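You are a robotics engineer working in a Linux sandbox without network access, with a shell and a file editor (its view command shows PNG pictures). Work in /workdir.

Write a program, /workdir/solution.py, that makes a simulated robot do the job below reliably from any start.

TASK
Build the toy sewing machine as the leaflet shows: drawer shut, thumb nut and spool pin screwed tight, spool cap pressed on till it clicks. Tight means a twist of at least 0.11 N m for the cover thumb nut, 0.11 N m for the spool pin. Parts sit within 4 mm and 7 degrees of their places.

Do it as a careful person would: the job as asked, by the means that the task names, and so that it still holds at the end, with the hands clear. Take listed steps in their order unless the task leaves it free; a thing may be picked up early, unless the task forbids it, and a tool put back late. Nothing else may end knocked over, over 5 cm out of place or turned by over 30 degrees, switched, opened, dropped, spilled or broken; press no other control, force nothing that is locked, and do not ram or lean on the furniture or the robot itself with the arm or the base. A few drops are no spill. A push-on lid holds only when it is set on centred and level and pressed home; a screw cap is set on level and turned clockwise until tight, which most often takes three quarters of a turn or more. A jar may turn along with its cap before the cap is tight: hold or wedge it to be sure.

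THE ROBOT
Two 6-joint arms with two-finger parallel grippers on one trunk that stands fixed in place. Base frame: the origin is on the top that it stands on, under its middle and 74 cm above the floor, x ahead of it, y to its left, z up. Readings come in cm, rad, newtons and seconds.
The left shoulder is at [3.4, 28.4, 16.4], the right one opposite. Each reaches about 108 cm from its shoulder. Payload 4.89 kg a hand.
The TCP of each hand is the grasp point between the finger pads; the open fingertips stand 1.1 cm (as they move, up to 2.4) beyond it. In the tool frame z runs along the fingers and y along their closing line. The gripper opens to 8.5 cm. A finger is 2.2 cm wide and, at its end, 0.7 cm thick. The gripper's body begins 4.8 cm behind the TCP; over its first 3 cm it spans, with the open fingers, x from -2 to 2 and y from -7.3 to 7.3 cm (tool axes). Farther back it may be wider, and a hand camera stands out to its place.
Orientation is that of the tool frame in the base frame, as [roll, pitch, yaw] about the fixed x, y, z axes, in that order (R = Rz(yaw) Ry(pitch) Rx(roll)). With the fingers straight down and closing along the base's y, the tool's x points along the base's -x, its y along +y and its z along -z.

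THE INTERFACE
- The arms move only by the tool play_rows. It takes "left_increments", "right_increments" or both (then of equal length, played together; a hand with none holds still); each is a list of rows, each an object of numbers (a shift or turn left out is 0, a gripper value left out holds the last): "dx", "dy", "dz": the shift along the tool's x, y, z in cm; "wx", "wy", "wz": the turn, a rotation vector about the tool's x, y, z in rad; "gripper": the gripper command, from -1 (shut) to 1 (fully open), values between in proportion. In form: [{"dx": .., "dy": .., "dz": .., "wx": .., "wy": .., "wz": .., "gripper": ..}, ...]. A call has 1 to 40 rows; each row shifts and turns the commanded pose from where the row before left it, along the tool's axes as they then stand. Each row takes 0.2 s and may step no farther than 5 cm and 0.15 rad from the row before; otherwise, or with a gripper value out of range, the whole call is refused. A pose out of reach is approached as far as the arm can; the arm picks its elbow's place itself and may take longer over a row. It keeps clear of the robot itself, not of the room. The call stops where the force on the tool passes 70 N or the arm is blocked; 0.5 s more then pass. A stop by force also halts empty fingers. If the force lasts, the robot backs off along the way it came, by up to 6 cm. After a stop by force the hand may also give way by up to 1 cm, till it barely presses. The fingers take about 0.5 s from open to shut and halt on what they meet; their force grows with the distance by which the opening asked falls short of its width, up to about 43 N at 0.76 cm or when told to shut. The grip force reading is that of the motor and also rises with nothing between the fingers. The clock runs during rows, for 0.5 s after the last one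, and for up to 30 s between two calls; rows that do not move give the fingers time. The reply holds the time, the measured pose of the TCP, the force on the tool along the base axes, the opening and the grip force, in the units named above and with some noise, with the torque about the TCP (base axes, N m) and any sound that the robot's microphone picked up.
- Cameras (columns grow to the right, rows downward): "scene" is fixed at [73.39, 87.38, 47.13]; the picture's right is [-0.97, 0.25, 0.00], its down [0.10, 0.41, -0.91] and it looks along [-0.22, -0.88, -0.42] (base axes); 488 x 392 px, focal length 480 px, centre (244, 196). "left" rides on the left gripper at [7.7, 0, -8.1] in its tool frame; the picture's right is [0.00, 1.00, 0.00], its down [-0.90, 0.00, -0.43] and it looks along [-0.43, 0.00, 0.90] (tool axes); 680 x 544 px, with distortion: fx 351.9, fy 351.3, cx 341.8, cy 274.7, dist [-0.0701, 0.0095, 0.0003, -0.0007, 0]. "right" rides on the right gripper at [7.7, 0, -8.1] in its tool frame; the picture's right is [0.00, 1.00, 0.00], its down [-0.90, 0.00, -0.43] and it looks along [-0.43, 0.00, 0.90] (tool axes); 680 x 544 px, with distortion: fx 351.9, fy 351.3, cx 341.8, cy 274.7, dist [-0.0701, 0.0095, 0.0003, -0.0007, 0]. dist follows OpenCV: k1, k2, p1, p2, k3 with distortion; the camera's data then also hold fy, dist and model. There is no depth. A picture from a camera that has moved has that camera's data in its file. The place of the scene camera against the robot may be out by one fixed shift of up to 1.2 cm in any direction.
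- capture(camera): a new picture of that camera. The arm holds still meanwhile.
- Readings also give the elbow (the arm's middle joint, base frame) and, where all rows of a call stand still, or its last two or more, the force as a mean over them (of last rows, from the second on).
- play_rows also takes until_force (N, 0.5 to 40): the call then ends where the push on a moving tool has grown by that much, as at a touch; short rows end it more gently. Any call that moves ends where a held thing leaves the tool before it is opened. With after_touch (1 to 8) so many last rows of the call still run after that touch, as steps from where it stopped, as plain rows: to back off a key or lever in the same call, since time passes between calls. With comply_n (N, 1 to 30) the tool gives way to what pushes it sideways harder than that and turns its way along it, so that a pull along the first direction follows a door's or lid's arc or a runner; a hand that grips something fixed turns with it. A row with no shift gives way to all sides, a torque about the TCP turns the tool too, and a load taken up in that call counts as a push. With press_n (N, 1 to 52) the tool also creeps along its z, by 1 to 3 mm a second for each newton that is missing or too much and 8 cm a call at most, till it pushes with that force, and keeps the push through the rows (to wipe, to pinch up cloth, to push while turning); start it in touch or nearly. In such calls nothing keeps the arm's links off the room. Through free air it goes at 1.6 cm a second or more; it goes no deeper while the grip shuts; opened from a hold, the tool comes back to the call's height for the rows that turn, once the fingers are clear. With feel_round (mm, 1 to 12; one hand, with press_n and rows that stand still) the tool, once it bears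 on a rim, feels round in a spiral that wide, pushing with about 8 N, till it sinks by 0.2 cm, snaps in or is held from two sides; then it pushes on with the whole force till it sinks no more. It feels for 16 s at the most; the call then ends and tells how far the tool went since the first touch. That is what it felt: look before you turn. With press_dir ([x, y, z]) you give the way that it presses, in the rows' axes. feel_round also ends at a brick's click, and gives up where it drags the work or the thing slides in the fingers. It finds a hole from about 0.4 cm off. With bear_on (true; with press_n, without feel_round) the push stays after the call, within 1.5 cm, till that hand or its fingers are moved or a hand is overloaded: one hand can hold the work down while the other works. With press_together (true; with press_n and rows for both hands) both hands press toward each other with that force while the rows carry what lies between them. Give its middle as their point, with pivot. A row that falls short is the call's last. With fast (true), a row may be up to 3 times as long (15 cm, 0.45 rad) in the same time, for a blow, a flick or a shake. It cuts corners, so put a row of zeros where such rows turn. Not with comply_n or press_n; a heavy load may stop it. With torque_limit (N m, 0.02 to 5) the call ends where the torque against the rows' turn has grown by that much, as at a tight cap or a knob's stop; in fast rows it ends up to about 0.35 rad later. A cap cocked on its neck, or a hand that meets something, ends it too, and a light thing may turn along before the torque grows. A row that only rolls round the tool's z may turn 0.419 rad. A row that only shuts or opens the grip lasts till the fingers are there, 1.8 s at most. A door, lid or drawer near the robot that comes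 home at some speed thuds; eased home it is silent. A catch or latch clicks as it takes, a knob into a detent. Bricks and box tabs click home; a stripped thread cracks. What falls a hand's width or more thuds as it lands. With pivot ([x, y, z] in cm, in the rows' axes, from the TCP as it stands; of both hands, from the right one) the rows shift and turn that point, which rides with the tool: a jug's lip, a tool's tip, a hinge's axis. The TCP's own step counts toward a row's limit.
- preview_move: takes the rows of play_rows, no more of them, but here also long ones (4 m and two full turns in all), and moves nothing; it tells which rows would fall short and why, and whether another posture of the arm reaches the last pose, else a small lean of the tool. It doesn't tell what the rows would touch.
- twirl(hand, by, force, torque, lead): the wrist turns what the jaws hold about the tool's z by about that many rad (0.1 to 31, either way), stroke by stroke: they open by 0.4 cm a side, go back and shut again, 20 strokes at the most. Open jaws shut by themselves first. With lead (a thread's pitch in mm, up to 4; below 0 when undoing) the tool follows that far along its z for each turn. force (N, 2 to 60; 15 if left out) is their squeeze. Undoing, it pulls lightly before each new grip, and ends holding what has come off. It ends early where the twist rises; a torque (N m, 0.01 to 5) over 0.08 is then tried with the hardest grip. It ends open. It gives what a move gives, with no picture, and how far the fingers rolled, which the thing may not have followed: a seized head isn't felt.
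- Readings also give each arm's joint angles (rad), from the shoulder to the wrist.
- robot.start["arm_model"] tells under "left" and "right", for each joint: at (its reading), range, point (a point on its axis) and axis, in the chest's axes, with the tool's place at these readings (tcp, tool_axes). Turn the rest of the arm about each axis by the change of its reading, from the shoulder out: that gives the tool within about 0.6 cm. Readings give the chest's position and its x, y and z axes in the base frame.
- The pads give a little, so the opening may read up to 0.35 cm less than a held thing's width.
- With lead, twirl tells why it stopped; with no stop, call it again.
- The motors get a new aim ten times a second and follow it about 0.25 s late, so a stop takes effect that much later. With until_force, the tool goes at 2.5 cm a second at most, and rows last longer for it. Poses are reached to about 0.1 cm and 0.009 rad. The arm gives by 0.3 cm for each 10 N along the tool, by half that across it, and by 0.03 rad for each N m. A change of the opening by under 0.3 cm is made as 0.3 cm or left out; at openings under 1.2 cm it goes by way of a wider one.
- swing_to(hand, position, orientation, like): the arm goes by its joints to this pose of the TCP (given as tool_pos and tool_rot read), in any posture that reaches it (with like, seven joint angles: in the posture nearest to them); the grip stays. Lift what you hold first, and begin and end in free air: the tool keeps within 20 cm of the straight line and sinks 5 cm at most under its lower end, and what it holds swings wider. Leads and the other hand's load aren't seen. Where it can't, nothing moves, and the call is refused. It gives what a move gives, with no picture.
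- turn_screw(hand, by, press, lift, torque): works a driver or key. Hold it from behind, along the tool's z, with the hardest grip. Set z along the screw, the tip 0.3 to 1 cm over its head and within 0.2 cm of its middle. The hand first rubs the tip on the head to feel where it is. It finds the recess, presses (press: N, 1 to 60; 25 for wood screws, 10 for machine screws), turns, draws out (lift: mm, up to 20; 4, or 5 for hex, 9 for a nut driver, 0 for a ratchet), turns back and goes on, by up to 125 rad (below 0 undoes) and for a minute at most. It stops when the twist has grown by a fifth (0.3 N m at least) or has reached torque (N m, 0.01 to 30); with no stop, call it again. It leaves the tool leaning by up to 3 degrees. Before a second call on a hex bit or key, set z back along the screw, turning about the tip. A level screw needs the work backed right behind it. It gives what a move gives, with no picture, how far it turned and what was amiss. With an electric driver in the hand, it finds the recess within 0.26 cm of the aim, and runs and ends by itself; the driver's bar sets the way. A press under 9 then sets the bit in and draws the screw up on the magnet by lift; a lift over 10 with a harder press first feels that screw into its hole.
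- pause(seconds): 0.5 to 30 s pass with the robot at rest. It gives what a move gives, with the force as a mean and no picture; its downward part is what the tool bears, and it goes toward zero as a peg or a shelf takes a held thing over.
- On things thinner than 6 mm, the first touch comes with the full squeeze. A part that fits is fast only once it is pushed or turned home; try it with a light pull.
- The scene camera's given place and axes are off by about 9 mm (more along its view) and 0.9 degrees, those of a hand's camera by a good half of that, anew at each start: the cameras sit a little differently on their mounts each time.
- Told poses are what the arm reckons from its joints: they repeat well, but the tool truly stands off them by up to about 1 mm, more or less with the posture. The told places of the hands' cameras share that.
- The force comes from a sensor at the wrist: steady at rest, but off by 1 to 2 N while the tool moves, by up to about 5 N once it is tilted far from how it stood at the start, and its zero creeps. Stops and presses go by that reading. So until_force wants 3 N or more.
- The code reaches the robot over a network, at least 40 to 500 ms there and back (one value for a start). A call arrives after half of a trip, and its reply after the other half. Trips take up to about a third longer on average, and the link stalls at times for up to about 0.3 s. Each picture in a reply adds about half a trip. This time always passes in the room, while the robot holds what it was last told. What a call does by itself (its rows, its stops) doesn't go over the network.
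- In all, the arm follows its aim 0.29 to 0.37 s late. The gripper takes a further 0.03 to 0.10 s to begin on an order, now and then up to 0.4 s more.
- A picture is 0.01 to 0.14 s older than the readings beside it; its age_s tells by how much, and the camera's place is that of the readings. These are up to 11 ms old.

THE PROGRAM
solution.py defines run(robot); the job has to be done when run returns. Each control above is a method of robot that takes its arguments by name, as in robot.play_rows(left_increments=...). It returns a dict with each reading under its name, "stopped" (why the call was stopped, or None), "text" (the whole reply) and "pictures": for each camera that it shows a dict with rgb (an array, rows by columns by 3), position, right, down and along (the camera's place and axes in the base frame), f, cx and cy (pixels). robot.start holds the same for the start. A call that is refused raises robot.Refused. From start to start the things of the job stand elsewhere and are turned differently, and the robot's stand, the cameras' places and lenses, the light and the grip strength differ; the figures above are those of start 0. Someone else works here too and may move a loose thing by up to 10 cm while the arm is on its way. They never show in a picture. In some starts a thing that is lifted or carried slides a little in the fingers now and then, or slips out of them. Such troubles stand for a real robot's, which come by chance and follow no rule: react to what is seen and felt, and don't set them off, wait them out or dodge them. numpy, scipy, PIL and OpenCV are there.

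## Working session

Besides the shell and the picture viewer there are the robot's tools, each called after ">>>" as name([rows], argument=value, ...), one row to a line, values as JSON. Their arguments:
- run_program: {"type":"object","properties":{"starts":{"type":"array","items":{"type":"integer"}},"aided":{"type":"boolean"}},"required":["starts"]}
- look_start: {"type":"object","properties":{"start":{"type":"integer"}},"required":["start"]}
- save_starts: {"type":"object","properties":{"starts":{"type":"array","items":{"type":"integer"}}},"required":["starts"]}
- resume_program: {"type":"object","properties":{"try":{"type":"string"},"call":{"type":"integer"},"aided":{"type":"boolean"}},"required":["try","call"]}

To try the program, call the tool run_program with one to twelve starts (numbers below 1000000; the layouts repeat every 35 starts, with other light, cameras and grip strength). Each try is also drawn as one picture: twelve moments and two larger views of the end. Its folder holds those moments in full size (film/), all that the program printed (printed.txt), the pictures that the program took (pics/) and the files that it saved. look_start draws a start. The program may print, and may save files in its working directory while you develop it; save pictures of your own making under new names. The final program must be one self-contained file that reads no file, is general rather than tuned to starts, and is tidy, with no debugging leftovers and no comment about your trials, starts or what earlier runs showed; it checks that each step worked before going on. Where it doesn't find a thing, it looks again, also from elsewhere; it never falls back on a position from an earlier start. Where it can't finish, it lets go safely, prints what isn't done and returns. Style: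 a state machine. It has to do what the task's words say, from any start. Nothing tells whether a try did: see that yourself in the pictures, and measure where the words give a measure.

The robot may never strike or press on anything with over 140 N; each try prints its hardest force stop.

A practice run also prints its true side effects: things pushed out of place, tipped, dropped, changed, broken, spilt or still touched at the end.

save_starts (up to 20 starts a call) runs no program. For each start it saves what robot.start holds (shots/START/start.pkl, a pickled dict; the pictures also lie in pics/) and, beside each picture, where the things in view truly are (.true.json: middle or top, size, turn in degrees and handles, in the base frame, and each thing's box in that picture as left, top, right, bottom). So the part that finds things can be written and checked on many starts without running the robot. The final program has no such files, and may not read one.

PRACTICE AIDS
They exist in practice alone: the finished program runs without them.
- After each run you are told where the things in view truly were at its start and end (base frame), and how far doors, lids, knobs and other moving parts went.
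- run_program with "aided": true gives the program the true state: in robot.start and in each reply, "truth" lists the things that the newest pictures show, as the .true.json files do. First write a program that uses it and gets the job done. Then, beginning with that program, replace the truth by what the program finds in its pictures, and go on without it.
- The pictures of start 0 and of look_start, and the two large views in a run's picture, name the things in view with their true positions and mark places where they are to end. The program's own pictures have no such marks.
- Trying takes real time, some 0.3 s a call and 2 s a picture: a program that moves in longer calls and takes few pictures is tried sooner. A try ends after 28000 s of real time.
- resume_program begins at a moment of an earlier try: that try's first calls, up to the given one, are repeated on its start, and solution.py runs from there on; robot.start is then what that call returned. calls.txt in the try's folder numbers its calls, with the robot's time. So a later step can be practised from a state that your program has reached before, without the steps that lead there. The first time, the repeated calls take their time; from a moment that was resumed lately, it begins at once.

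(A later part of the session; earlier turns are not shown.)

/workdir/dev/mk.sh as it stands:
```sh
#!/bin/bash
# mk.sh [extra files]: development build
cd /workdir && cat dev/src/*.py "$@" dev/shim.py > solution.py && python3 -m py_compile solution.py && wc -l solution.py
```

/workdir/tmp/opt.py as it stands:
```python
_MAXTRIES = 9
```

```bash
cd /workdir && wc -l dev/src/* && cat dev/src/40_hand.py && cat dev/resume.py
```

```text
   307 dev/src/10_geometry.py
   242 dev/src/20_kit.py
   221 dev/src/30_vision.py
   194 dev/src/40_hand.py
   164 dev/src/45_colour.py
   221 dev/src/50_find.py
   285 dev/src/60_room.py
   258 dev/src/70_grips.py
   738 dev/src/80_job.py
  2630 total
# ------------------------------------------------------------ hands and arms

HANDS = ('left', 'right')
OPEN = 8.5
CAMERA_PLACE, CAMERA_LEAN = np.array([7.7, 0, -8.1]), 0.445
DOWN = np.diag([-1.0, 1, -1])
PALM = Box((-2, 2), (-2.4, 2.4), (-6.2, -4.7), 'dark')


def finger_tip(gap):
    """How far the fingertips stand beyond the TCP at an opening."""
    return np.sqrt(5.75 ** 2 - (gap / 2 - 0.57) ** 2) - 3.3


def pad_boxes(gap):
    tip = finger_tip(gap)
    return [Box((-1.1, 1.1), (s * gap / 2, s * (gap / 2 + 0.75)), (tip - 3.75, tip), 'dark') for s in (-1, 1)]


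def hand_shape(gap):
    return _hand_shape(round(float(gap) * 20) / 20)


@functools.lru_cache(None)
def _hand_shape(gap):
    tip, face = finger_tip(gap), gap / 2
    links = [(0.75, face + 0.7, face + 1.35, tip - 3.8, tip - 0.6), (0.75, face, face + 2.0, tip - 4.3, tip - 3.6),
             (1.4, face + 0.2, face + 3.1, tip - 6.5, tip - 4.3), (1.4, 2.5, 5.8 + 0.33 * face, -9.6, tip - 6.5)]
    for t in (0, 0.25, 0.5, 0.75):
        y, z = (1 - t) * np.array([face + 0.75, tip - 4.45]) + t * np.array([1.32, -7.75])
        links.append((1.95, y - 0.6, y + 0.6, z - 0.9, z + 0.6))
    boxes = [Box((-x, x), (s * y0, s * y1), (z0, z1), 'dark') for x, y0, y1, z0, z1 in links for s in (-1, 1)]
    return Shape(*pad_boxes(gap), *boxes,
                 PALM, Box((-2, 2), (-3.8, 3.8), (-8.2, -6.2), 'dark'), peg(0, 0, 3.85, -16, -7.9, 'dark'),
                 Box((-5.9, -3), (-1.9, 1.9), (-12.2, -7.8), 'dark'),
                 Box((3, 7), (-0.8, 0.8), (-12.6, -9.4), 'dark'),
                 Box((6.4, 10.2), (-1.6, 1.6), (-11.3, -7.5), 'dark'), step=0.55)


def thinned(points, apart):
    """Some of the points, the outermost first, such that each of the rest has one that near."""
    points = points[np.argsort(-norm(points - points.mean(0)), kind='stable')]
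    tree, kept = KDTree(points), np.ones(len(points), bool)
    for i, point in enumerate(points):
        if kept[i]:
            kept[tree.query_ball_point(point, apart)] = False
            kept[i] = True
    return points[kept]


@functools.lru_cache(None)
def hand_probes(shape, rough):
    """Points on a hand and how much room each wants beyond itself."""
    skin, tip = shape.skin[shape.skin[:, 2] > -13], shape.hi[2]
    low, high = skin[:, 2] > tip - 0.01, skin[:, 2] < -5.2
    spacings = (1.0, 2.0, 3.5) if rough else (0.05, 0.7, 1.0)
    groups = [thinned(skin[which], apart) for which, apart in zip((low, ~low & ~high, high), spacings)]
    return np.vstack([np.c_[points, np.full(len(points), margin)] for points, margin in zip(groups, (0, 0.1, 0.65))])


def hand_balls(gap):
    """Balls that enclose a hand beyond its arm's own: centres and radii."""
    sides = [(0, s * y, z, r) for s in (-1, 1)
             for y, z, r in ((4, -7.5, 3.6), (gap / 2 + 1, -3.5, 2.6), (gap / 2 + 0.4, 0, 2.2))]
    return np.array([(8.3, 0, -9.4, 3), (5, 0, -11, 2), (-4.2, 0, -10, 3.1), *sides])


class Arm:
    """Joint angles and the room that an arm takes, for its elbow-up posture."""

    RADII = np.repeat([6.1, 5.2, 6.3, 4.6, 4.4, 4.2, 4.2], [1, 10, 3, 10, 4, 4, 5])
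    SHUNNED = 2.8   # how much farther the robot keeps itself from an upper arm

    def __init__(self, model, chest):
        self.side = np.sign(model['point'][0][1])
        self.mirror = np.array([1, self.side, 1])
        points = (np.array(model['point']) + chest) * self.mirror
        across = np.array([np.sin(model['at'][0]), np.cos(model['at'][0]), 0])
        self.foot = points[0]
        self.offsets = (points[[1, 3, 5]] - self.foot) @ across
        self.upper = norm(np.cross(points[3] - points[1], across))
        self.fore = norm(points[4] - points[3])
        reach = (np.array(model['tcp']) + chest) * self.mirror - points[5]
        self.hand = abs(reach @ (model['axis'][6] * self.mirror))
        self.wrist = np.sqrt(reach @ reach - self.hand ** 2)
        self.limits = np.array(model['range'])[[0, 1, 3, 4, 5, 6]] + [0.06, -0.06]
        self.limits[2, 0] = 0.35
        self.limits[3] = -0.2, 3.1
        self.limits[4] = 0.3, np.pi - 0.3

    def posture(self, tools):
        """For tool poses: joint angles, centres of the arm's balls, and how far the joints are from their limits."""
        x, z = tools[:, :3, 0] * self.mirror, tools[:, :3, 2] * self.mirror
        flange = tools[:, :3, 3] * self.mirror - self.hand * z - self.foot
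        away = np.hypot(flange[:, 0], flange[:, 1])
        pan = np.arcsin(np.clip(self.offsets[2] / away, -1, 1)) - np.arctan2(flange[:, 1], flange[:, 0])
        out, across = np.c_[np.cos(pan), -np.sin(pan), 0 * pan], np.c_[np.sin(pan), np.cos(pan), 0 * pan]
        link = unit(np.cross(z, across))
        wrist = flange - self.wrist * link
        far, high = dot(wrist, out), wrist[:, 2]
        cosine = (far ** 2 + high ** 2 - self.upper ** 2 - self.fore ** 2) / (2 * self.upper * self.fore)
        bend = np.arccos(np.clip(cosine, -1, 1))
        lean = np.arctan2(far, high) - np.arctan2(self.fore * np.sin(bend), self.upper + self.fore * np.cos(bend))
        joints = np.c_[pan, lean, bend, lean + bend + np.arctan2(link[:, 2], dot(link, out)),
                       np.arccos(np.clip(-dot(z, across), -1, 1)),
                       np.arctan2(dot(np.cross(link, x), z), -dot(link, x))]
        elbow = self.upper * (out * np.sin(lean)[:, None] + EZ * np.cos(lean)[:, None])
        inner, outer, last = (across * offset for offset in self.offsets)
        links = [(1.15 * inner, inner, 1), (inner, inner + elbow, 10), (1.1 * inner + elbow, outer + elbow, 3),
                 (outer + elbow, wrist - last + outer, 10), (wrist - 1.1 * last, wrist, 4),
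                 (wrist - 2 * link, flange, 4), (flange - 2 * z, flange + 10 * z, 5)]
        balls = np.concatenate([np.linspace(a, b, n, axis=1) for a, b, n in links], 1)
        slack = np.minimum(joints - self.limits[:, 0], self.limits[:, 1] - joints).min(1)
        return joints, (balls + self.foot) * self.mirror, np.minimum(slack, away / 16 - 1)

    def between(self, start, end, step=4.5):
        """Tool poses, a row apart, that lead from start to end inside the wrist's range."""
        ends = np.array([start, end])
        joints = self.posture(ends)[0]
        leans = rotvec([swing(-EZ, tool[:3, 2]) for tool in ends])
        level = rot(-leans) @ ends[:, :3, :3] @ DOWN
        yaws = np.arctan2(level[:, 1, 0], level[:, 0, 0])
        yaws += 2 * np.pi * np.round((self.side * (joints[:, 5] - joints[:, 0]) - yaws) / (2 * np.pi))
        count = 1 + int(norm(end[:3, 3] - start[:3, 3]) / step)
        while True:
            place, lean, yaw = (np.linspace(*a, count + 1) for a in (ends[:, :3, 3], leans, yaws[:, None] * EZ))
            axes = rot(lean) @ rot(yaw) @ DOWN
            if norm(rotvec(inv(axes[:-1]) @ axes[1:])).max() < min(0.14, 0.1 * step):
                return pose(place, axes)[1:]
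            count += 1


class Rig:
    """The robot's controls, in terms of poses and openings."""

    def __init__(self, robot):
        self.robot, self.reading = robot, robot.start
        self.arms = {h: Arm(robot.start['arm_model'][h], robot.start['chest position']) for h in HANDS}
        self.mounts = {h: np.zeros(6) for h in HANDS}
        self.greys = {h: np.ones(3, np.float32) for h in HANDS}
        self.aims = {h: self.tool(h) for h in HANDS}

    def tool(self, hand):
        turn = Rotation.from_euler('xyz', self.reading[f'{hand}_tool_rot'])
        return pose(self.reading[f'{hand}_tool_pos'], turn.as_matrix())

    def gap(self, hand):
        return min(max(self.reading[f'{hand}_finger_gap'], 0), OPEN)

    def force(self, hand):
        return np.array(self.reading.get(f'{hand}_mean force', self.reading[f'{hand}_wrist_force']))

    def clicked(self):
        return any(sound in str(self.reading.get('heard')) for sound in ('snap', 'click'))

    def body(self, hand):
        return Body(hand_shape(self.gap(hand)), self.tool(hand))

    def call(self, control, **arguments):
        self.reading = getattr(self.robot, control)(**arguments)
        return self.reading['stopped']

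    def follow(self, hand, tools, still=0, gap=None, **options):
        """Lead a hand through tool poses.  Gives why it stopped, or None."""
        tools = np.array([self.aims[hand], *tools])
        rows = [dict(zip(('dx', 'dy', 'dz', 'wx', 'wy', 'wz'), map(float, [*s[:3, 3], *rotvec(s[:3, :3])])))
                for s in inv(tools[:-1]) @ tools[1:]] + [{} for _ in range(still)]
        if gap is not None:
            rows[0]['gripper'] = float(np.clip(2 * gap / OPEN - 1, -1, 1))
        for first in range(0, len(rows), 40):
            if self.call('play_rows', **{f'{hand}_increments': rows[first:first + 40]}, **options):
                break
        self.reckon(hand, tools[-1])
        return self.reading['stopped']

    def reckon(self, hand, meant):
        """Keep track of the commanded pose, round which the measured one scatters."""
        miss = twist_between(meant, self.tool(hand))
        strayed = self.reading['stopped'] or norm(miss * np.repeat([1, 15], 3)) > 0.2
        self.aims[hand] = nudged(meant, miss * (1 if strayed else 0.25))

    def press(self, hand, way, force, rows, **options):
        """Creep along a direction until the hand pushes with a force."""
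        way = list(map(float, way @ self.aims[hand][:3, :3]))
        return self.follow(hand, [], still=rows, press_n=force, press_dir=way, **options)

    def grip(self, hand, gap):
        self.follow(hand, [], still=3, gap=gap)

    def look(self, hand):
        picture = self.robot.capture(camera=hand)['pictures'][hand]
        return View(picture, self.mounts[hand], self.greys[hand], [self.body(h) for h in HANDS])


# resume.py run part state [nth]: writes tmp/res.py and builds; prints the call number
import pickle,sys,base64,os
run,part,state=sys.argv[1:4]; nth=int(sys.argv[4]) if len(sys.argv)>4 else 0
K=[(c,d) for c,t,d in pickle.load(open(f'/workdir/runs/{run}/kept.pkl','rb')) if t=='state' and str(d['part'])==part and d['state']==state][nth]
open('/workdir/tmp/res.py','w').write(f'''
def run(robot):
    import base64
    job = Job(robot); K = _pickle.loads(base64.b64decode({base64.b64encode(pickle.dumps(K[1]))!r})); _restore(job, K)
    job.run(getattr(job, {os.environ.get("STATE")!r} or K['state']))
''')
os.system('/workdir/dev/mk.sh tmp/opt.py tmp/res.py'); print('call',K[0])
```

```bash
cd /workdir && cat dev/src/80_job.py | sed -n 1,420p
```

```text
# -------------------------------------------------------------------- the job

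class Job:
    """The state machine.  Each state is a method that returns the next one."""

    SURVEY = [(51, 27, 30, -1.57, 0), (46, 6, 30, -0.5, 0), (42, 30, 30, 0.3, 0), (50, 28, 30, 1.57, 0),
              (57, 22, 30, 2.35, 0), (60, 6, 30, 2.55, 0), (47, 25, 33, 2.6, -0.3)]
    READING = (42, 20, 32, -2.95, -0.4)
    MOST_TRIES = 14
    TIGHT = 0.16    # N m
    DRAG = 0.14     # how far the arm's head is carried along when the pin is screwed tight

    def __init__(self, robot):
        self.rig, self.halts = Rig(robot), (Trouble, robot.Refused)
        self.room = Room(self.rig)
        self.bodies = self.room.bodies
        self.seated, self.fastened = [], set()
        self.part = self.plan = None
        self.leaflet_y = None       # where the leaflet stood at first
        self.leaflet_moves = 0
        self.aside = False          # whether the part is only to get out of another's way
        self.failed, self.tries, self.lost = [], 0, False
        self.doubted, self.strays = set(), []
        self.to_review = ['knob', 'drawer']
        self.overviews = itertools.count()

    def run(self, state=None):
        state = state or self.survey
        while state and self.tries < self.MOST_TRIES:
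            dbg_state(self, state)
            try:
                state = state()
            except self.halts as trouble:
                print(f'{self.part.name if self.part else "table"}: {trouble}')
                dbg('TROUBLE', trouble)
                self.tries += 1
                self.lost = isinstance(trouble, Lost)
                state = self.recover
        self.finish()

    # ---- helpers

    @property
    def body(self):
        return self.bodies[self.part.name]

    @property
    def machine(self):
        return [self.bodies[name] for name in ('base', *self.seated)]

    @property
    def upper(self):
        """The arm and the parts that are on it."""
        return [self.bodies[name] for name in self.seated if 'arm' in (name, PARTS[name].host)]

    @property
    def way(self):
        return self.bodies['base'].pose[:3, :3] @ self.part.way

    @property
    def others(self):
        return self.room.without(self.part.name)

    @property
    def neighbours(self):
        """The other parts that are still loose."""
        return [part for name, part in PARTS.items()
                if name in self.bodies and name not in self.seated and part is not self.part]

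    def seat(self):
        """Where the part belongs, as its host now stands."""
        frame = self.bodies[self.part.host].pose
        if self.part.host in PARTS:
            frame = frame @ inv(PARTS[self.part.host].seat)
        return self.part.nearest(frame @ self.part.seat, self.body.pose)

    def offset(self):
        """How far the part stands out from its seat, how far aside, and how far it is turned."""
        self.room.without()
        seat = self.seat()
        miss = self.body.centre - Body(self.part.shape, seat).centre
        return miss @ self.way, norm(np.cross(miss, self.way)), self.part.apart(seat, self.body.pose)[1]

    def guided(self):
        """Whether the part has entered what leads it to its seat."""
        out, aside, turned = self.offset()
        play = 1.0 if self.part.finish == 'screw' else 0.35
        return -0.4 < out < self.part.depth - 0.3 and aside < play and turned < 0.12

    def home(self):
        return self.offset()[0] < 0.28

    def fast(self):
        return self.part.finish not in ('screw', 'click') or self.part.name in self.fastened

    def tool_for(self, frame, above=0.0):
        """The tool's pose that puts the held part at a pose, or so far short of it."""
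        return shifted(frame, above * self.way) @ inv(self.room.loads[self.plan.hand][1])

    def note_held(self, frame):
        self.room.loads[self.plan.hand] = self.part.name, inv(self.rig.tool(self.plan.hand)) @ frame

    def holds(self, within=0.4):
        return abs(self.rig.gap(self.plan.hand) - self.plan.grip.width) < within

    def overview(self):
        """Views of the whole table, from other places each time."""
        views, turn = [], next(self.overviews) % 3
        for hand in HANDS:
            self.room.make_way(hand)
            self.room.shape_hand(hand, OPEN)
        for hand in HANDS:
            for place in self.SURVEY + turn * np.array([1, 2.5, -2, -0.15, 0]):
                with contextlib.suppress(Trouble):
                    self.room.go(hand, stance(hand, *place), still=0)
                    views.append(self.rig.look(hand))
            self.room.park(hand)
        return views

    def find_all(self):
        """Look all over the table for the loose parts, first where they were last seen."""
        search = Search(self.overview(), [name for name in PARTS if name not in self.seated], self.bodies)
        for name in set(search.names) & set(self.bodies):
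            search.consider(name, self.bodies[name].pose[None], reach=0.3)
        found = search.scan(*self.bodies['mat'].pose[:3, 3] + [[-33, -60, 0.3], [25, 60, 20]], (4, 8, 16))
        dbg('find_all: not seen', set(search.names) - set(found), 'moved', {n: b.centre for n, b in found.items() if n not in self.bodies or norm(b.centre - self.bodies[n].centre) > 0.7})
        self.bodies.update(found)

    def study(self, body, count):
        """Close views, from several sides, of what is bare of a body."""
        views, near, points = [], 11 + body.shape.reach / 2, body.skin
        bare = np.min([each.distance(points, 0.2) for each in self.room.without() if each is not body], 0)
        points = thinned(points[bare > bare.max() - 0.08], body.shape.reach / 4)
        for _ in range(count):
            views += self.room.look(points, views, away=(near, near + 8))
        return views

    def look_round(self, place, count):
        """Views from high up of what lies round a place."""
        views, free = [], [hand for hand in HANDS if hand not in self.room.loads]
        for _ in range(count):
            views += self.room.look(place * [1, 1, 0] + 10 * ring(8) + 2 * EZ, views, free, (28, 36), (0.9, 1.3))
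        return views

    def track_machine(self, views):
        """Follow the base, which is loose, with all that is on it.  Gives how far it has moved."""
        base, others = self.bodies['base'], self.room.without('base')
        poses, support, _ = refine(BASE, base.pose[None], views, others, give=LEVEL)
        for enough, shifts, turns in ((0.4, [0, -1, 1], [0, -0.1, 0.1]),
                                      (0.3, spread(-10, 10, 2.5), spread(-0.6, 0.6, 0.2))):
            if support.max() < enough:
                views = views + self.look_round(base.centre, 1)
                guesses = nudged(base.pose, grid(shifts, shifts, [0], [0], [0], turns))
                guesses, support, _ = refine(BASE, guesses, views, others, (24, 18, 12, 8, 5, 3), LEVEL)
                guesses = np.vstack([poses[:1], guesses[np.argsort(-support)[:5]]])
                poses, support, _ = refine(BASE, guesses, views, others, give=LEVEL)
        dbg('machine', support.max(), twist_between(base.pose, poses[np.argmax(support)])[[0, 1, 5]])
        if support.max() < 0.25:
            raise Trouble('the base is not to be seen')
        move, before = poses[np.argmax(support)] @ inv(base.pose), base.skin
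        for body in self.machine:
            body.pose = move @ body.pose
        self.track_arm(views)
        return norm(base.skin - before).max()

    def track_arm(self, views):
        """Follow the arm, which can swing round the rod until it is clamped, with all that is on it."""
        pivot, angles = pose(put(self.bodies['base'].pose, ROD_TOP)[0]), spread(-0.12, 0.12, 0.006)
        swings = pivot @ pose(axes=rot(angles[:, None] * EZ)) @ inv(pivot)
        borne = -20 * np.abs(angles)
        for body in self.upper:
            others = [each for each in self.room.without() if each is not body]
            borne += np.prod(edge_support(body.shape, swings @ body.pose, views, others, blur=2), 0)
        dbg('swing', angles[np.argmax(borne)], borne.max(), borne[len(angles) // 2])
        for body in self.upper:
            body.pose = swings[np.argmax(borne)] @ body.pose

    def mind_neighbours(self, views):
        """Note the loose parts that the views should show and do not."""
        for part in self.neighbours:
            body, others = self.bodies[part.name], self.room.without(part.name)
            near = [view for view in views if norm(view.pose[:3, 3] - body.centre) < 32
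                    and view.sees(thinned(body.skin, 0.8), others).mean() > 0.7][-2:]
            if near and part.name not in self.doubted:
                score = best_fit(part, body.pose[None], near, others, reach=0.35, rounds=1)[1]
                dbg('neighbour', part.name, len(near), score)
                if score < 0.13:
                    self.doubted.add(part.name)
                    self.strays.append(part.name)

    def find_near(self, name):
        """Look for a part round the place where it was last seen.  Gives whether it is there."""
        place = self.bodies[name].centre * [1, 1, 0]
        search = Search(self.look_round(place, 4), [name], self.bodies)
        search.consider(name, self.bodies[name].pose[None], rivals=False)
        found = search.scan(place + [-15, -15, 0.3], place + [15, 15, 20], (3, 6))
        dbg('find_near', name, [b.centre for b in found.values()])
        self.bodies.update(found)
        return bool(found)

    def reach_out(self, choices):
        """Take shut fingers to the first of these poses that can be reached.  Gives the hand."""
        for hand, tool in choices:
            with contextlib.suppress(Trouble):
                self.room.shape_hand(hand, 0)
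                self.room.go(hand, tool)
                return hand
        return None

    def point_at(self, points, push, stroke, name, costs=0.0):
        """Set shut fingertips before one of some points on the named body, ready to push.  Gives the hand."""
        hand = self.reach_out(touches(self.room, HANDS, np.reshape(points, (-1, 3)), push, stroke, [name], (), costs))
        if not hand:
            raise Trouble(f'no way to push the {name}')
        return hand

    def tuck_in(self):
        self.room.tucked = True
        for hand in HANDS:
            with contextlib.suppress(*self.halts):
                self.room.make_way(hand)

    def track_leaflet(self):
        leaflet, views = self.bodies['leaflet'], []
        for hand in HANDS:
            with contextlib.suppress(Trouble):
                self.room.go(hand, stance(hand, *self.READING))
                views.append(self.rig.look(hand))
        guesses = nudged(leaflet.pose, grid([0, -1, 1], [0, -1.5, 1.5], [0], [0], [0], [0, -0.08, 0.08]))
        poses, support, _ = refine(LEAFLET, guesses, views, self.room.without('leaflet'), (10, 7, 5, 3, 2), LEVEL)
        dbg('leaflet', support.max(), len(views), twist_between(leaflet.pose, poses[np.argmax(support)])[[0, 1, 5]], leaflet.centre)
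        if support.max() > 0.25:
            leaflet.pose = poses[np.argmax(support)]

    def move_leaflet(self, goal):
        """Push the leaflet along by its side edge until its middle is at a y."""
        leaflet, shift = self.bodies['leaflet'], self.room.leaflet_shift(goal)
        if norm(shift) < 0.5:
            return
        edge = put(leaflet.pose, grid([-0.15], [-np.sign(shift[1]) * LEAFLET.hi[1]], spread(6, 20, 2)))
        hand = self.point_at(edge, unit(shift), norm(shift), 'leaflet', 0.2 * np.abs(edge - leaflet.centre)[:, 0])
        start = shifted(self.rig.aims[hand], HOVER * unit(shift))
        self.room.slide(hand, shifted(start, shift), 0.3, until_force=20)
        dbg('pushed leaflet', hand, start[:3, 2], start[:3, 3], shift, self.rig.force(hand))
        leaflet.pose = shifted(leaflet.pose, (self.rig.tool(hand) - start)[:3, 3] * [1, 1, 0])
        self.room.slide(hand, shifted(self.rig.tool(hand), -2.5 * unit(shift)), 0.6)
        self.track_leaflet()

    # ---- states: finding

    def survey(self):
        """Find the mat, the base and the parts, and set the cameras right."""
        views, mounts = self.overview(), list(self.rig.mounts.values())
        mat, base = find_mat_and_base(views, mounts)
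        if edge_support(BASE, base.pose[None], views)[0][0] < 0.3:
            raise Trouble('the base is not to be seen')
        self.bodies.update(mat=mat, base=base, holders=Body(HOLDERS, mat.pose), leaflet=find_leaflet(views, mat)[0])
        clutter = find_clutter(views, mat, [self.bodies['leaflet']])
        if clutter:
            self.bodies['clutter'] = clutter
        search = Search(views, list(PARTS), self.bodies)
        for part in PARTS.values():
            if part.home is not None:
                search.consider(part.name, (mat.pose @ part.home)[None], rivals=False, reach=0.3)
        self.bodies.update(search.scan(*mat.pose[:3, 3] + [[-33, -53, 0.3], [25, 53, 13]], (2, 4, 8)))
        dbg('missing', set(PARTS) - set(self.bodies))
        for hand in HANDS:
            close = []
            for _ in range(4):
                close += self.room.look(thinned(base.skin, 2.0), close, [hand], (16, 24))
            views += close
        adjust([([mat, self.bodies['holders']], LEVEL), ([base], LEVEL)], views,
               self.room.without('mat', 'holders', 'base'), (5, 4, 3, 2, 2), mounts)
        dbg('mounts', *mounts, base.pose[:3, 3])
        self.track_leaflet()
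        self.leaflet_y, self.room.tucked = self.bodies['leaflet'].centre[1], False
        return self.find_missing

    def find_missing(self):
        """A part that has not been seen may be in the way of the others: look again."""
        for _ in range(2):
            if set(PARTS) - set(self.bodies):
                self.find_all()
        return self.next_part

    def next_part(self):
        """Turn to the first part that is not in yet, or to what is in its way."""
        self.part = next((part for name, part in PARTS.items() if name not in self.seated), None)
        self.plan, self.failed, self.aside = None, [], False
        if not self.part:
            return self.review if self.to_review else None
        if self.leaflet_moves < 5 and norm(self.room.leaflet_shift(self.room.leaflet_place())) > 0.9:
            return self.centre_leaflet
        if self.part.name == 'drawer':
            way = Body(DRAWER_WAY, self.bodies['base'].pose)
            for part in self.neighbours:
                if way.distance(self.bodies[part.name].skin, 1).min() < 0:
                    self.part, self.aside = part, True
                    return self.locate
        return self.square_arm if self.part.name == 'pin' else self.locate

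    def centre_leaflet(self):
        """Move the leaflet midway between the shoulders, where neither upper arm meets it."""
        self.leaflet_moves += 1
        self.move_leaflet(self.room.leaflet_place())
        return self.next_part

    def locate(self):
        """Look closely at the part where it was last seen."""
        if self.part.name not in self.bodies:
            raise Lost('it is not to be seen')
        views = self.study(self.body, 3)
        if not views:
            raise Trouble('no view of it')
        frame, score = best_fit(self.part, self.body.pose[None], views, self.others, reach=0.35)
        dbg('located', score, *map(float, self.part.apart(frame, self.body.pose)), frame[:3, 3], 'tilt', np.degrees(np.arccos(min(1, frame[2, 2]))))
        if score < 0.2:
            raise Lost('it is not where it was')
        self.body.pose = frame
        if not self.aside and self.guided() and self.home() and self.fast() and self.tries % 3:
            return self.check
        self.mind_neighbours(views)
        return self.find_strays if self.strays else self.choose_grip

    def search(self):
        """The part has moved: look round its last place."""
        return self.locate if self.part.name in self.bodies and self.find_near(self.part.name) else self.resurvey

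    def resurvey(self):
        self.track_leaflet()
        self.find_all()
        return self.next_part

    def find_strays(self):
        """Other parts have moved: find them, so as not to run into them."""
        while self.strays:
            self.find_near(self.strays.pop())
        return self.choose_grip

    # ---- states: moving a part

    def choose_grip(self):
        seat = self.bodies['base'].pose @ self.part.seat if self.aside else self.seat()
        plan = Planner(self.room, self.part, self.seated, self.failed).plan(seat, self.aside)
        if not plan:
            return self.put_back if self.room.loads else self.make_room
        dbg('plan', plan.hand, plan.final, plan.cost, plan.grip.cost, plan.grip.width, plan.opening, *[(f @ plan.grip.tool)[:3, [0, 2]].T.ravel() for f in (plan.start, plan.end)])
        self.plan = plan
        return self.carry if self.room.loads else self.pick

    def make_room(self):
        """There is no way to move the part: lay aside a neighbour, if it is they that hinder it."""
        def possible_without(*parts):
            return Planner(self.room, self.part, self.seated, [], [part.name for part in parts]).plan(self.seat())

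        gaps = {part: self.body.distance(self.bodies[part.name].skin, 9).min() for part in self.neighbours}
        near = [part for part in sorted(gaps, key=gaps.get) if gaps[part] < 9]
        if self.aside or not near or not (self.tries % 2 or possible_without(*near)):
            return self.shove
        self.part, self.aside, self.failed = next(filter(possible_without, near), near[0]), True, []
        self.tries += 1
        return self.locate

    def shove(self):
        """No grip gets at the part where it lies: push it toward free room with the fingertips."""
        skin, ways, stroke = self.body.skin, ring(12), 5
        points = skin[::4] + spread(0, stroke, 1)[:, None, None, None] * ways[:, None]
        free = np.min([body.distance(points, 9) for body in self.room.without(self.part.name, 'mat')], 0)
        worth = np.where(free.min((0, 2)) > min(free[0].min(), 0.3) - 0.1, np.sqrt(free[-1].clip(0)).mean(1), 0)
        for way in ways[np.argsort(-worth)[:np.count_nonzero(worth)]]:
            rear = skin[skin @ way < min(skin @ way) + 0.3].mean(0) + [0 * EZ, 0.25 * EZ, 0.5 * EZ]
            heights = rear[:, 2] - rear[0, 2]
            hand = self.reach_out(touches(self.room, HANDS, rear, way, stroke, [self.part.name], (), heights))
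            if hand:
                self.room.slide(hand, shifted(self.rig.aims[hand], (HOVER + stroke) * way), 0.2, until_force=4)
                dbg('shoved', way, rear[0])
                self.body.pose = shifted(self.body.pose, stroke * way)
                self.room.slide(hand, backed(shifted(self.rig.tool(hand), -0.5 * way), STANDOFF), 0.6)
                self.tries += 1
                return self.search
        raise Trouble('no way to move it')

    def pick(self):
        rig, plan, hand = self.rig, self.plan, self.plan.hand
        self.failed.append(plan)
        self.room.shape_hand(hand, plan.opening)
        self.room.go(hand, backed(plan.start @ plan.grip.tool, STANDOFF))
        views = [rig.look(hand)]
        support, seen = edge_support(self.part.shape, plan.start[None], views, self.others, blur=2.5)
        dbg('before pick', support, seen, rig.gap(hand))
        if support[0] < 0.2 and seen[0] > 25:
            raise Lost('it has moved')
        self.mind_neighbours(views)
        if self.strays:
            raise Trouble(f'the {self.strays[0]} beside it has moved')
        if (self.room.slide(hand, backed(plan.start @ plan.grip.tool, 0.5), 0.3, still=0, until_force=8)
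                or self.room.slide(hand, plan.start @ plan.grip.tool, 0.2, until_force=8)):
            raise Trouble('the fingers met something')
        meant, before = inv(plan.grip.tool), inv(rig.tool(hand)) @ plan.start
        rig.grip(hand, 0)
        dbg('gripped', rig.gap(hand), rig.force(hand), rig.reading[f'{hand}_grasp_force'])
        if not self.holds(within=0.2):
            raise Trouble('it is not between the fingers')
        self.room.loads[hand] = self.part.name, nudged(meant, twist_between(meant, before) * [1, 0, 1, 0, 1, 0])
        guided = not self.aside and self.guided()
        if guided and self.part.finish == 'screw':
            return self.screw
        return self.insert if guided and plan.final and self.tries % 2 else self.lift

    def raise_load(self):
        """Raise the held part, or draw it out if it is in or on something."""
        hand = self.plan.hand
        out, aside, turned = (np.inf,) * 3 if self.aside else self.offset()
        if out < self.part.depth and aside < 0.6 and turned < 0.3:
            stopped = any(self.room.slide(hand, self.tool_for(self.seat(), above), step, until_force=8)
                          for above, step in ((out + 0.3, 0.1), (self.part.depth + HOVER, 0.3)))
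        else:
            stopped = any(self.room.slide(hand, shifted(self.rig.aims[hand], shift), 0.5, still=0, until_force=15)
                          for shift in self.room.way_out(self.part))
        if stopped or not self.holds():
```

```bash
cd /workdir && cat dev/src/80_job.py | sed -n 420,740p
```

```text
        if stopped or not self.holds():
            raise Trouble('it did not come away')

    def lift(self):
        self.raise_load()
        return self.carry

    def withdraw(self):
        self.raise_load()
        return self.choose_grip if self.tries % 4 else self.put_back

    def carry(self):
        self.room.go(self.plan.hand, self.tool_for(shifted(self.plan.end, self.plan.path)))
        if not self.holds():
            raise Trouble('it slipped on the way')
        return self.align

    def align(self):
        """See from two sides how the part sits in the fingers and where its seat is."""
        plan, part, hand = self.plan, self.part, self.plan.hand
        others, views = self.others, [self.rig.look(hand)]
        points = thinned(self.body.skin, 0.7)
        near = np.min([body.distance(points, 9) for body in (self.machine if plan.final else others)], 0)
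        for _ in range(2 if plan.final else 1):
            views += self.room.look(points[near < near.min() + 3], views, [other(hand)], (13, 26), (0.15, 0.9))
        views[0] = self.rig.look(hand)
        self.room.without()
        drift = self.track_machine(views) if plan.final else 0
        expected = self.body.pose
        guesses = np.array([expected, *[hunt(part.shape, expected[None], views, others, r)[0] for r in (0.2, 0.5)]])
        poses, support, _ = refine(part.shape, guesses, views, others, (5, 4, 3, 2))
        dbg('held', support, len(views))
        if support.max() < 0.2 or not self.holds():
            raise Trouble('it is not to be seen in the fingers')
        self.body.pose = part.nearest(poses[np.argmax(support + [0.03, 0, 0])], expected)
        groups = [([self.body], (0.2, 0.2, 0.2, 0.1, 0.1, 0.1))]
        if plan.final:
            host = self.bodies[part.host]
            groups.append(([b for b in self.machine if b is not host or part.host == 'base'], LEVEL))
            if part.host != 'base':
                groups.append(([host], LOOSE))
        moved = [body for bodies, _ in groups for body in bodies]
        adjust(groups, views, [body for body in others if body not in moved], (8, 5, 4, 3, 2, 2))
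        dbg('aligned: in tool', twist_between(*inv(self.rig.tool(hand)) @ [expected, self.body.pose]))
        self.note_held(self.body.pose)
        shift, angle = part.apart(expected, self.body.pose)
        if drift > 0.8 or shift > 0.3 or angle > 0.1:
            raise Trouble('it has slid in the fingers, or its seat has moved')
        self.room.clear_line(hand, self.tool_for(plan.end))
        if not plan.final:
            return self.set_down
        return self.hook if part.name == 'cover' else self.insert if self.way[2] > 0.5 else self.steady

    def set_down(self):
        hand = self.plan.hand
        self.room.slide(hand, self.tool_for(shifted(self.plan.end, 0.4 * EZ)), 0.3)
        self.room.slide(hand, self.tool_for(self.plan.end), 0.1, until_force=5)
        self.let_go()
        if len(self.failed) > self.MOST_TRIES:
            raise Trouble('no grip will do')
        return self.note_aside if self.aside else self.locate

    def note_aside(self):
        """See how the part lies now, and go back to the one that it was in the way of."""
        frame, score = best_fit(self.part, self.body.pose[None], self.study(self.body, 2), self.others)
        dbg('laid aside', score)
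        if score > 0.2:
            self.body.pose = frame
        else:
            self.find_near(self.part.name)
        return self.next_part

    def lay_back(self):
        """Take the held part back to where it was picked up."""
        hand, tool = self.plan.hand, self.failed[-1].start @ self.failed[-1].grip.tool
        tools = shifted(tool, spread(2, 16, 1)[:, None] * EZ)
        self.room.go(hand, tools[np.argmax(self.room.way_room(hand, tools).min(0) > 0.5)])
        self.room.slide(hand, tool, 0.15, until_force=5)
        self.let_go()

    def put_back(self):
        self.lay_back()
        return self.locate

    # ---- states: fitting a part

    def steady(self):
        """Hold the base down with the free hand, since the part comes from the side."""
        ends = [self.tool_for(self.seat(), above) for above in (self.part.short, self.part.depth + HOVER)]
        spots = grid([-4.5, -2, 0.5], spread(-9, 9, 1.5), [3.4])
        hand = self.room.holder = self.reach_out(touches(
            self.room, [other(self.plan.hand)], put(self.bodies['base'].pose, spots), -EZ, -0.6, (), ends,
            0.12 * np.abs(spots[:, 1] - self.part.seat[1, 3] / 2)))
        if hand:
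            self.room.slide(hand, shifted(self.rig.aims[hand], (0.1 - HOVER) * EZ), 0.2, until_force=5)
            self.rig.press(hand, -EZ, 20, 8, bear_on=True)
            dbg('steadied', put(inv(self.bodies['base'].pose), self.rig.tool(hand)[None, :3, 3]), self.rig.force(hand))
        return self.insert

    def hook(self):
        """Start the cover on the arm's stud and the base's rod.

        The arm droops until it is clamped, so its stud leans away from the rod.  The cover is
        tipped on to the stud, draws it upright, and only then comes down on the rod.
        """
        stud, rod = put(self.bodies['arm'].pose, STUD_TOP)[0], put(self.bodies['base'].pose, ROD_TOP)[0]
        span, apart = ROD_TOP[0, 1] - STUD_TOP[0, 1], (rod - stud) * [1, 1, 0]
        level = np.array([np.cross(unit(apart), EZ), unit(apart), EZ]).T
        mouth = put(inv(self.part.seat), STUD_TOP)[0] * [1, 1, 0]
        tip, drawn = (rod[2] - stud[2] + 0.65) / span, stud + apart - span * unit(apart)
        for place, height, angle in ((stud, 0.7, tip), (stud, 0.3, tip), (stud, -0.45, tip), (drawn, -0.42, tip),
                                     (drawn, -0.5, tip / 2), (drawn, -0.65, 0)):
            frame = pose(place + height * EZ, level @ rot(angle * EX)) @ pose(-mouth)
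            stopped = self.room.slide(self.plan.hand, self.tool_for(frame), 0.08, until_force=5)
            dbg('hook', height, angle, norm(apart), np.array(self.offset()), self.rig.force(self.plan.hand))
            if stopped:
                raise Trouble('it does not go on the studs')
        return self.insert

    def advance(self, above, step):
        """Lead the part along the way to its seat until it is so far short of it.  Gives whether it got there."""
        if self.offset()[0] > above + 0.12:
            force = 5 if self.room.holder or self.way[2] > 0.5 else 3.2
            self.room.slide(self.plan.hand, self.tool_for(self.seat(), above), step, until_force=force)
            dbg('advance', above, np.array(self.offset()), self.rig.force(self.plan.hand))
        if not self.holds():
            raise Trouble('it slipped at its seat')
        return self.offset()[0] < max(above + 0.22, 0.36)

    def feel(self):
        """Feel round for the seat.  If the part sinks, that tells where it truly is in the fingers."""
        hand, before = self.plan.hand, self.offset()[0]
        if self.room.holder or self.way[2] > 0.5:
            self.rig.press(hand, -self.way, 5, 3, feel_round=2.5)
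        dbg('felt', np.array(self.offset()), self.rig.force(hand))
        if self.offset()[0] > max(before - 0.2, 0.36):
            raise Trouble('it does not go into its seat')
        skin = self.body.skin
        tip = put(inv(self.body.pose), skin[skin @ self.way < min(skin @ self.way) + 0.3]).mean(0)
        miss = (put(self.seat(), tip[None]) - put(self.body.pose, tip[None]))[0]
        self.note_held(shifted(self.body.pose, miss - self.way * (miss @ self.way)))

    def insert(self):
        part, short = self.part, self.plan.short
        for above, step in ((part.depth + 0.7, 0.3), (part.depth + 0.3, 0.15), (part.depth - 0.6, 0.1),
                            (1.1, 0.35), (0, 0.12)):
            if not self.advance(max(above, short), step):
                self.feel()
        if self.offset()[0] > short + 0.36 and not self.advance(short, 0.1):
            raise Trouble('it sticks short of its seat')
        return {'screw': self.screw, 'click': self.click}.get(part.finish, self.release)

    def screw(self):
        """Turn the part down its thread until the twist is enough, and try that once more."""
        rig, hand = self.rig, self.plan.hand
        self.room.park(other(hand))
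        self.room.without()
        self.room.loads.pop(hand)
        rig.grip(hand, self.plan.grip.width + LET_GO)
        seat, tool = self.seat(), rig.aims[hand]
        axis = seat[:3, 2] * np.sign(seat[:3, 2] @ tool[:3, 2])
        place = seat[:3, 3] + axis * (axis @ (tool - seat)[:3, 3])
        self.room.slide(hand, pose(place, swing(tool[:3, 2], axis) @ tool[:3, :3]), 0.1)
        tight = 0
        for _ in range(7):
            stopped = rig.call('twirl', hand=hand, by=25, force=25, torque=self.TIGHT, lead=1.5)
            rig.reckon(hand, rig.tool(hand))
            dbg('twirled', (rig.tool(hand) - tool)[:3, 3], rig.force(hand))
            tight = tight + 1 if 'torque asked' in (stopped or '') else 0
            if tight == 2:
                self.fastened.add(self.part.name)
                break
        self.body.pose = seat
        return self.release

    def click(self):
        self.rig.press(self.plan.hand, -self.way, 25, 12)
        dbg('pressed', np.array(self.offset()), self.rig.force(self.plan.hand))
        if self.rig.clicked():
            self.fastened.add(self.part.name)
        return self.release

    def let_go(self):
        hand = self.plan.hand
        self.room.without()
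        self.room.loads.pop(hand, None)
        self.rig.grip(hand, max(self.plan.grip.width + LET_GO, self.rig.gap(hand)))
        self.room.slide(hand, backed(self.rig.tool(hand), STANDOFF), 0.8)
        self.unhand_base()

    def unhand_base(self):
        if self.room.holder:
            self.room.slide(self.room.holder, shifted(self.rig.tool(self.room.holder), STANDOFF * EZ), 0.4)
        self.room.holder = None

    def release(self):
        self.let_go()
        if self.part.finish == 'click' and self.part.name not in self.fastened:
            return self.press
        return self.push if self.part.finish == 'shut' else self.check

    def outermost(self):
        """The middle of the part's face that looks away from its seat."""
        skin = self.body.skin
        return skin[skin @ self.way > max(skin @ self.way) - 0.1].mean(0)

    def push(self):
        """Slide the part the rest of its way with the fingertips."""
        left = self.offset()[0]
        hand = self.point_at(self.outermost(), -self.way, left, self.part.name)
        start = shifted(self.rig.aims[hand], -HOVER * self.way)
        if not self.room.slide(hand, shifted(start, -self.way * (left - 0.4)), 0.25, still=0, until_force=4):
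            self.room.slide(hand, shifted(start, -self.way * (left + 0.2)), 0.06, until_force=4)
        dbg('pushed', left, (start - self.rig.tool(hand))[:3, 3] @ self.way, self.rig.force(hand))
        self.body.pose = self.seat()
        self.room.slide(hand, shifted(self.rig.tool(hand), 2 * self.way), 0.6)
        return self.check

    def press(self):
        """Press on the part with the fingertips, harder each time, until it clicks."""
        hand = self.point_at(self.outermost(), -self.way, 0.3, self.part.name)
        self.room.slide(hand, shifted(self.rig.aims[hand], -HOVER * self.way), 0.15, until_force=4)
        for force in (35, 52):
            self.rig.press(hand, -self.way, force, 12)
            dbg('fingertip press', self.rig.force(hand))
            if self.rig.clicked():
                break
        self.fastened.add(self.part.name)
        self.room.slide(hand, shifted(self.rig.tool(hand), 2.5 * self.way), 0.3)
        return self.check

    def square_arm(self):
        """The arm has play on the pillar: set its head square over the base before the pin clamps it."""
        arm, base, upper = self.bodies['arm'], self.bodies['base'], self.upper
        for _ in range(4):
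            views = self.study(arm, 2)
            self.track_machine(views)
            lower = [body for body in self.machine if body not in upper]
            adjust([(lower, LEVEL), *[([body], LOOSE) for body in upper]], views,
                   self.room.without('base', *self.seated), (10, 7, 5, 3, 2, 2))
            miss = put(inv(base.pose) @ arm.pose, ARM_HEAD)[0, 0] - self.DRAG
            dbg('arm head', miss)
            if abs(miss) < 0.11:
                break
            side = np.sign(miss) * base.pose[:3, 0]
            hand = self.point_at(put(arm.pose, ARM_HEAD)[0] + side * arm.shape.hi[0], -side, abs(miss), 'arm')
            start = self.rig.aims[hand]
            self.room.slide(hand, shifted(start, -side * (HOVER + abs(miss))), 0.1, until_force=5)
            self.room.slide(hand, start, 0.5)
        return self.locate

    def check(self):
        """See that the part sits in its seat."""
        views = self.study(self.body, 2)
        self.track_machine(views)
        shape, others = self.part.shape, self.others
        if self.part.host != 'base':
            adjust([([self.bodies[self.part.host]], LOOSE)], views, self.room.without(self.part.host), (8, 5, 3, 2))
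        guided = shifted(self.seat(), spread(-0.12, self.part.depth, 0.06)[:, None] * self.way)
        guided = guided[[np.argmax(edge_support(shape, guided, views, others, blur=1.5)[0])]]
        fits = [refine(shape, guided, views, others, (3, 2, 2), GUIDED),
                refine(shape, hunt(shape, np.array([self.body.pose, *guided]), views, others, 0.3), views, others)]
        poses, support, _ = map(np.concatenate, zip(*fits))
        self.body.pose = poses[np.argmax(support * [1.35, 1, 1])]
        dbg('check', support, *self.offset())
        if support.max() < 0.2 or not self.guided():
            raise Trouble('it is not in its seat')
        if not self.home():
            raise Trouble('it is not home')
        if not self.fast():
            raise Trouble('it is not fast')
        self.seated.append(self.part.name)
        self.tries = 0
        return self.next_part

    def review(self):
        """Look once more at a part that may have slid out meanwhile."""
        self.part = PARTS[self.to_review.pop()]
        self.seated.remove(self.part.name)
        return self.check

    # ---- states: trouble and the end

    def recover(self):
        if not self.part:
            return self.survey
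        self.unhand_base()
        if self.room.loads and self.holds():
            return self.withdraw
        lost = self.lost or bool(self.room.loads)
        if self.plan:
            self.let_go()
        self.plan = None
        if self.tries % 4 == 0:
            return self.resurvey
        if lost:
            return self.search
        sideways = not self.aside and self.way[2] < 0.5 and self.part.name in self.bodies
        return self.push if sideways and self.guided() and self.tries % 3 else self.locate

    def finish(self):
        """Let go, set the leaflet back where it stood and take the hands away."""
        for step in (self.unhand_base, self.raise_load, self.lay_back, self.let_go):
            with contextlib.suppress(*self.halts):
                if self.room.loads:
                    step()
        self.tuck_in()
        for _ in range(3):
            if self.leaflet_moves and norm(self.room.leaflet_shift(self.leaflet_y)) > 2:
                with contextlib.suppress(*self.halts):
                    self.track_leaflet()
                    self.move_leaflet(self.leaflet_y)
                self.tuck_in()
        missing = [name for name in PARTS if name not in self.seated]
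        print('Not done: ' + ', '.join(missing) if missing else 'The sewing machine is built.')


def run(robot):
    Job(robot).run()
```

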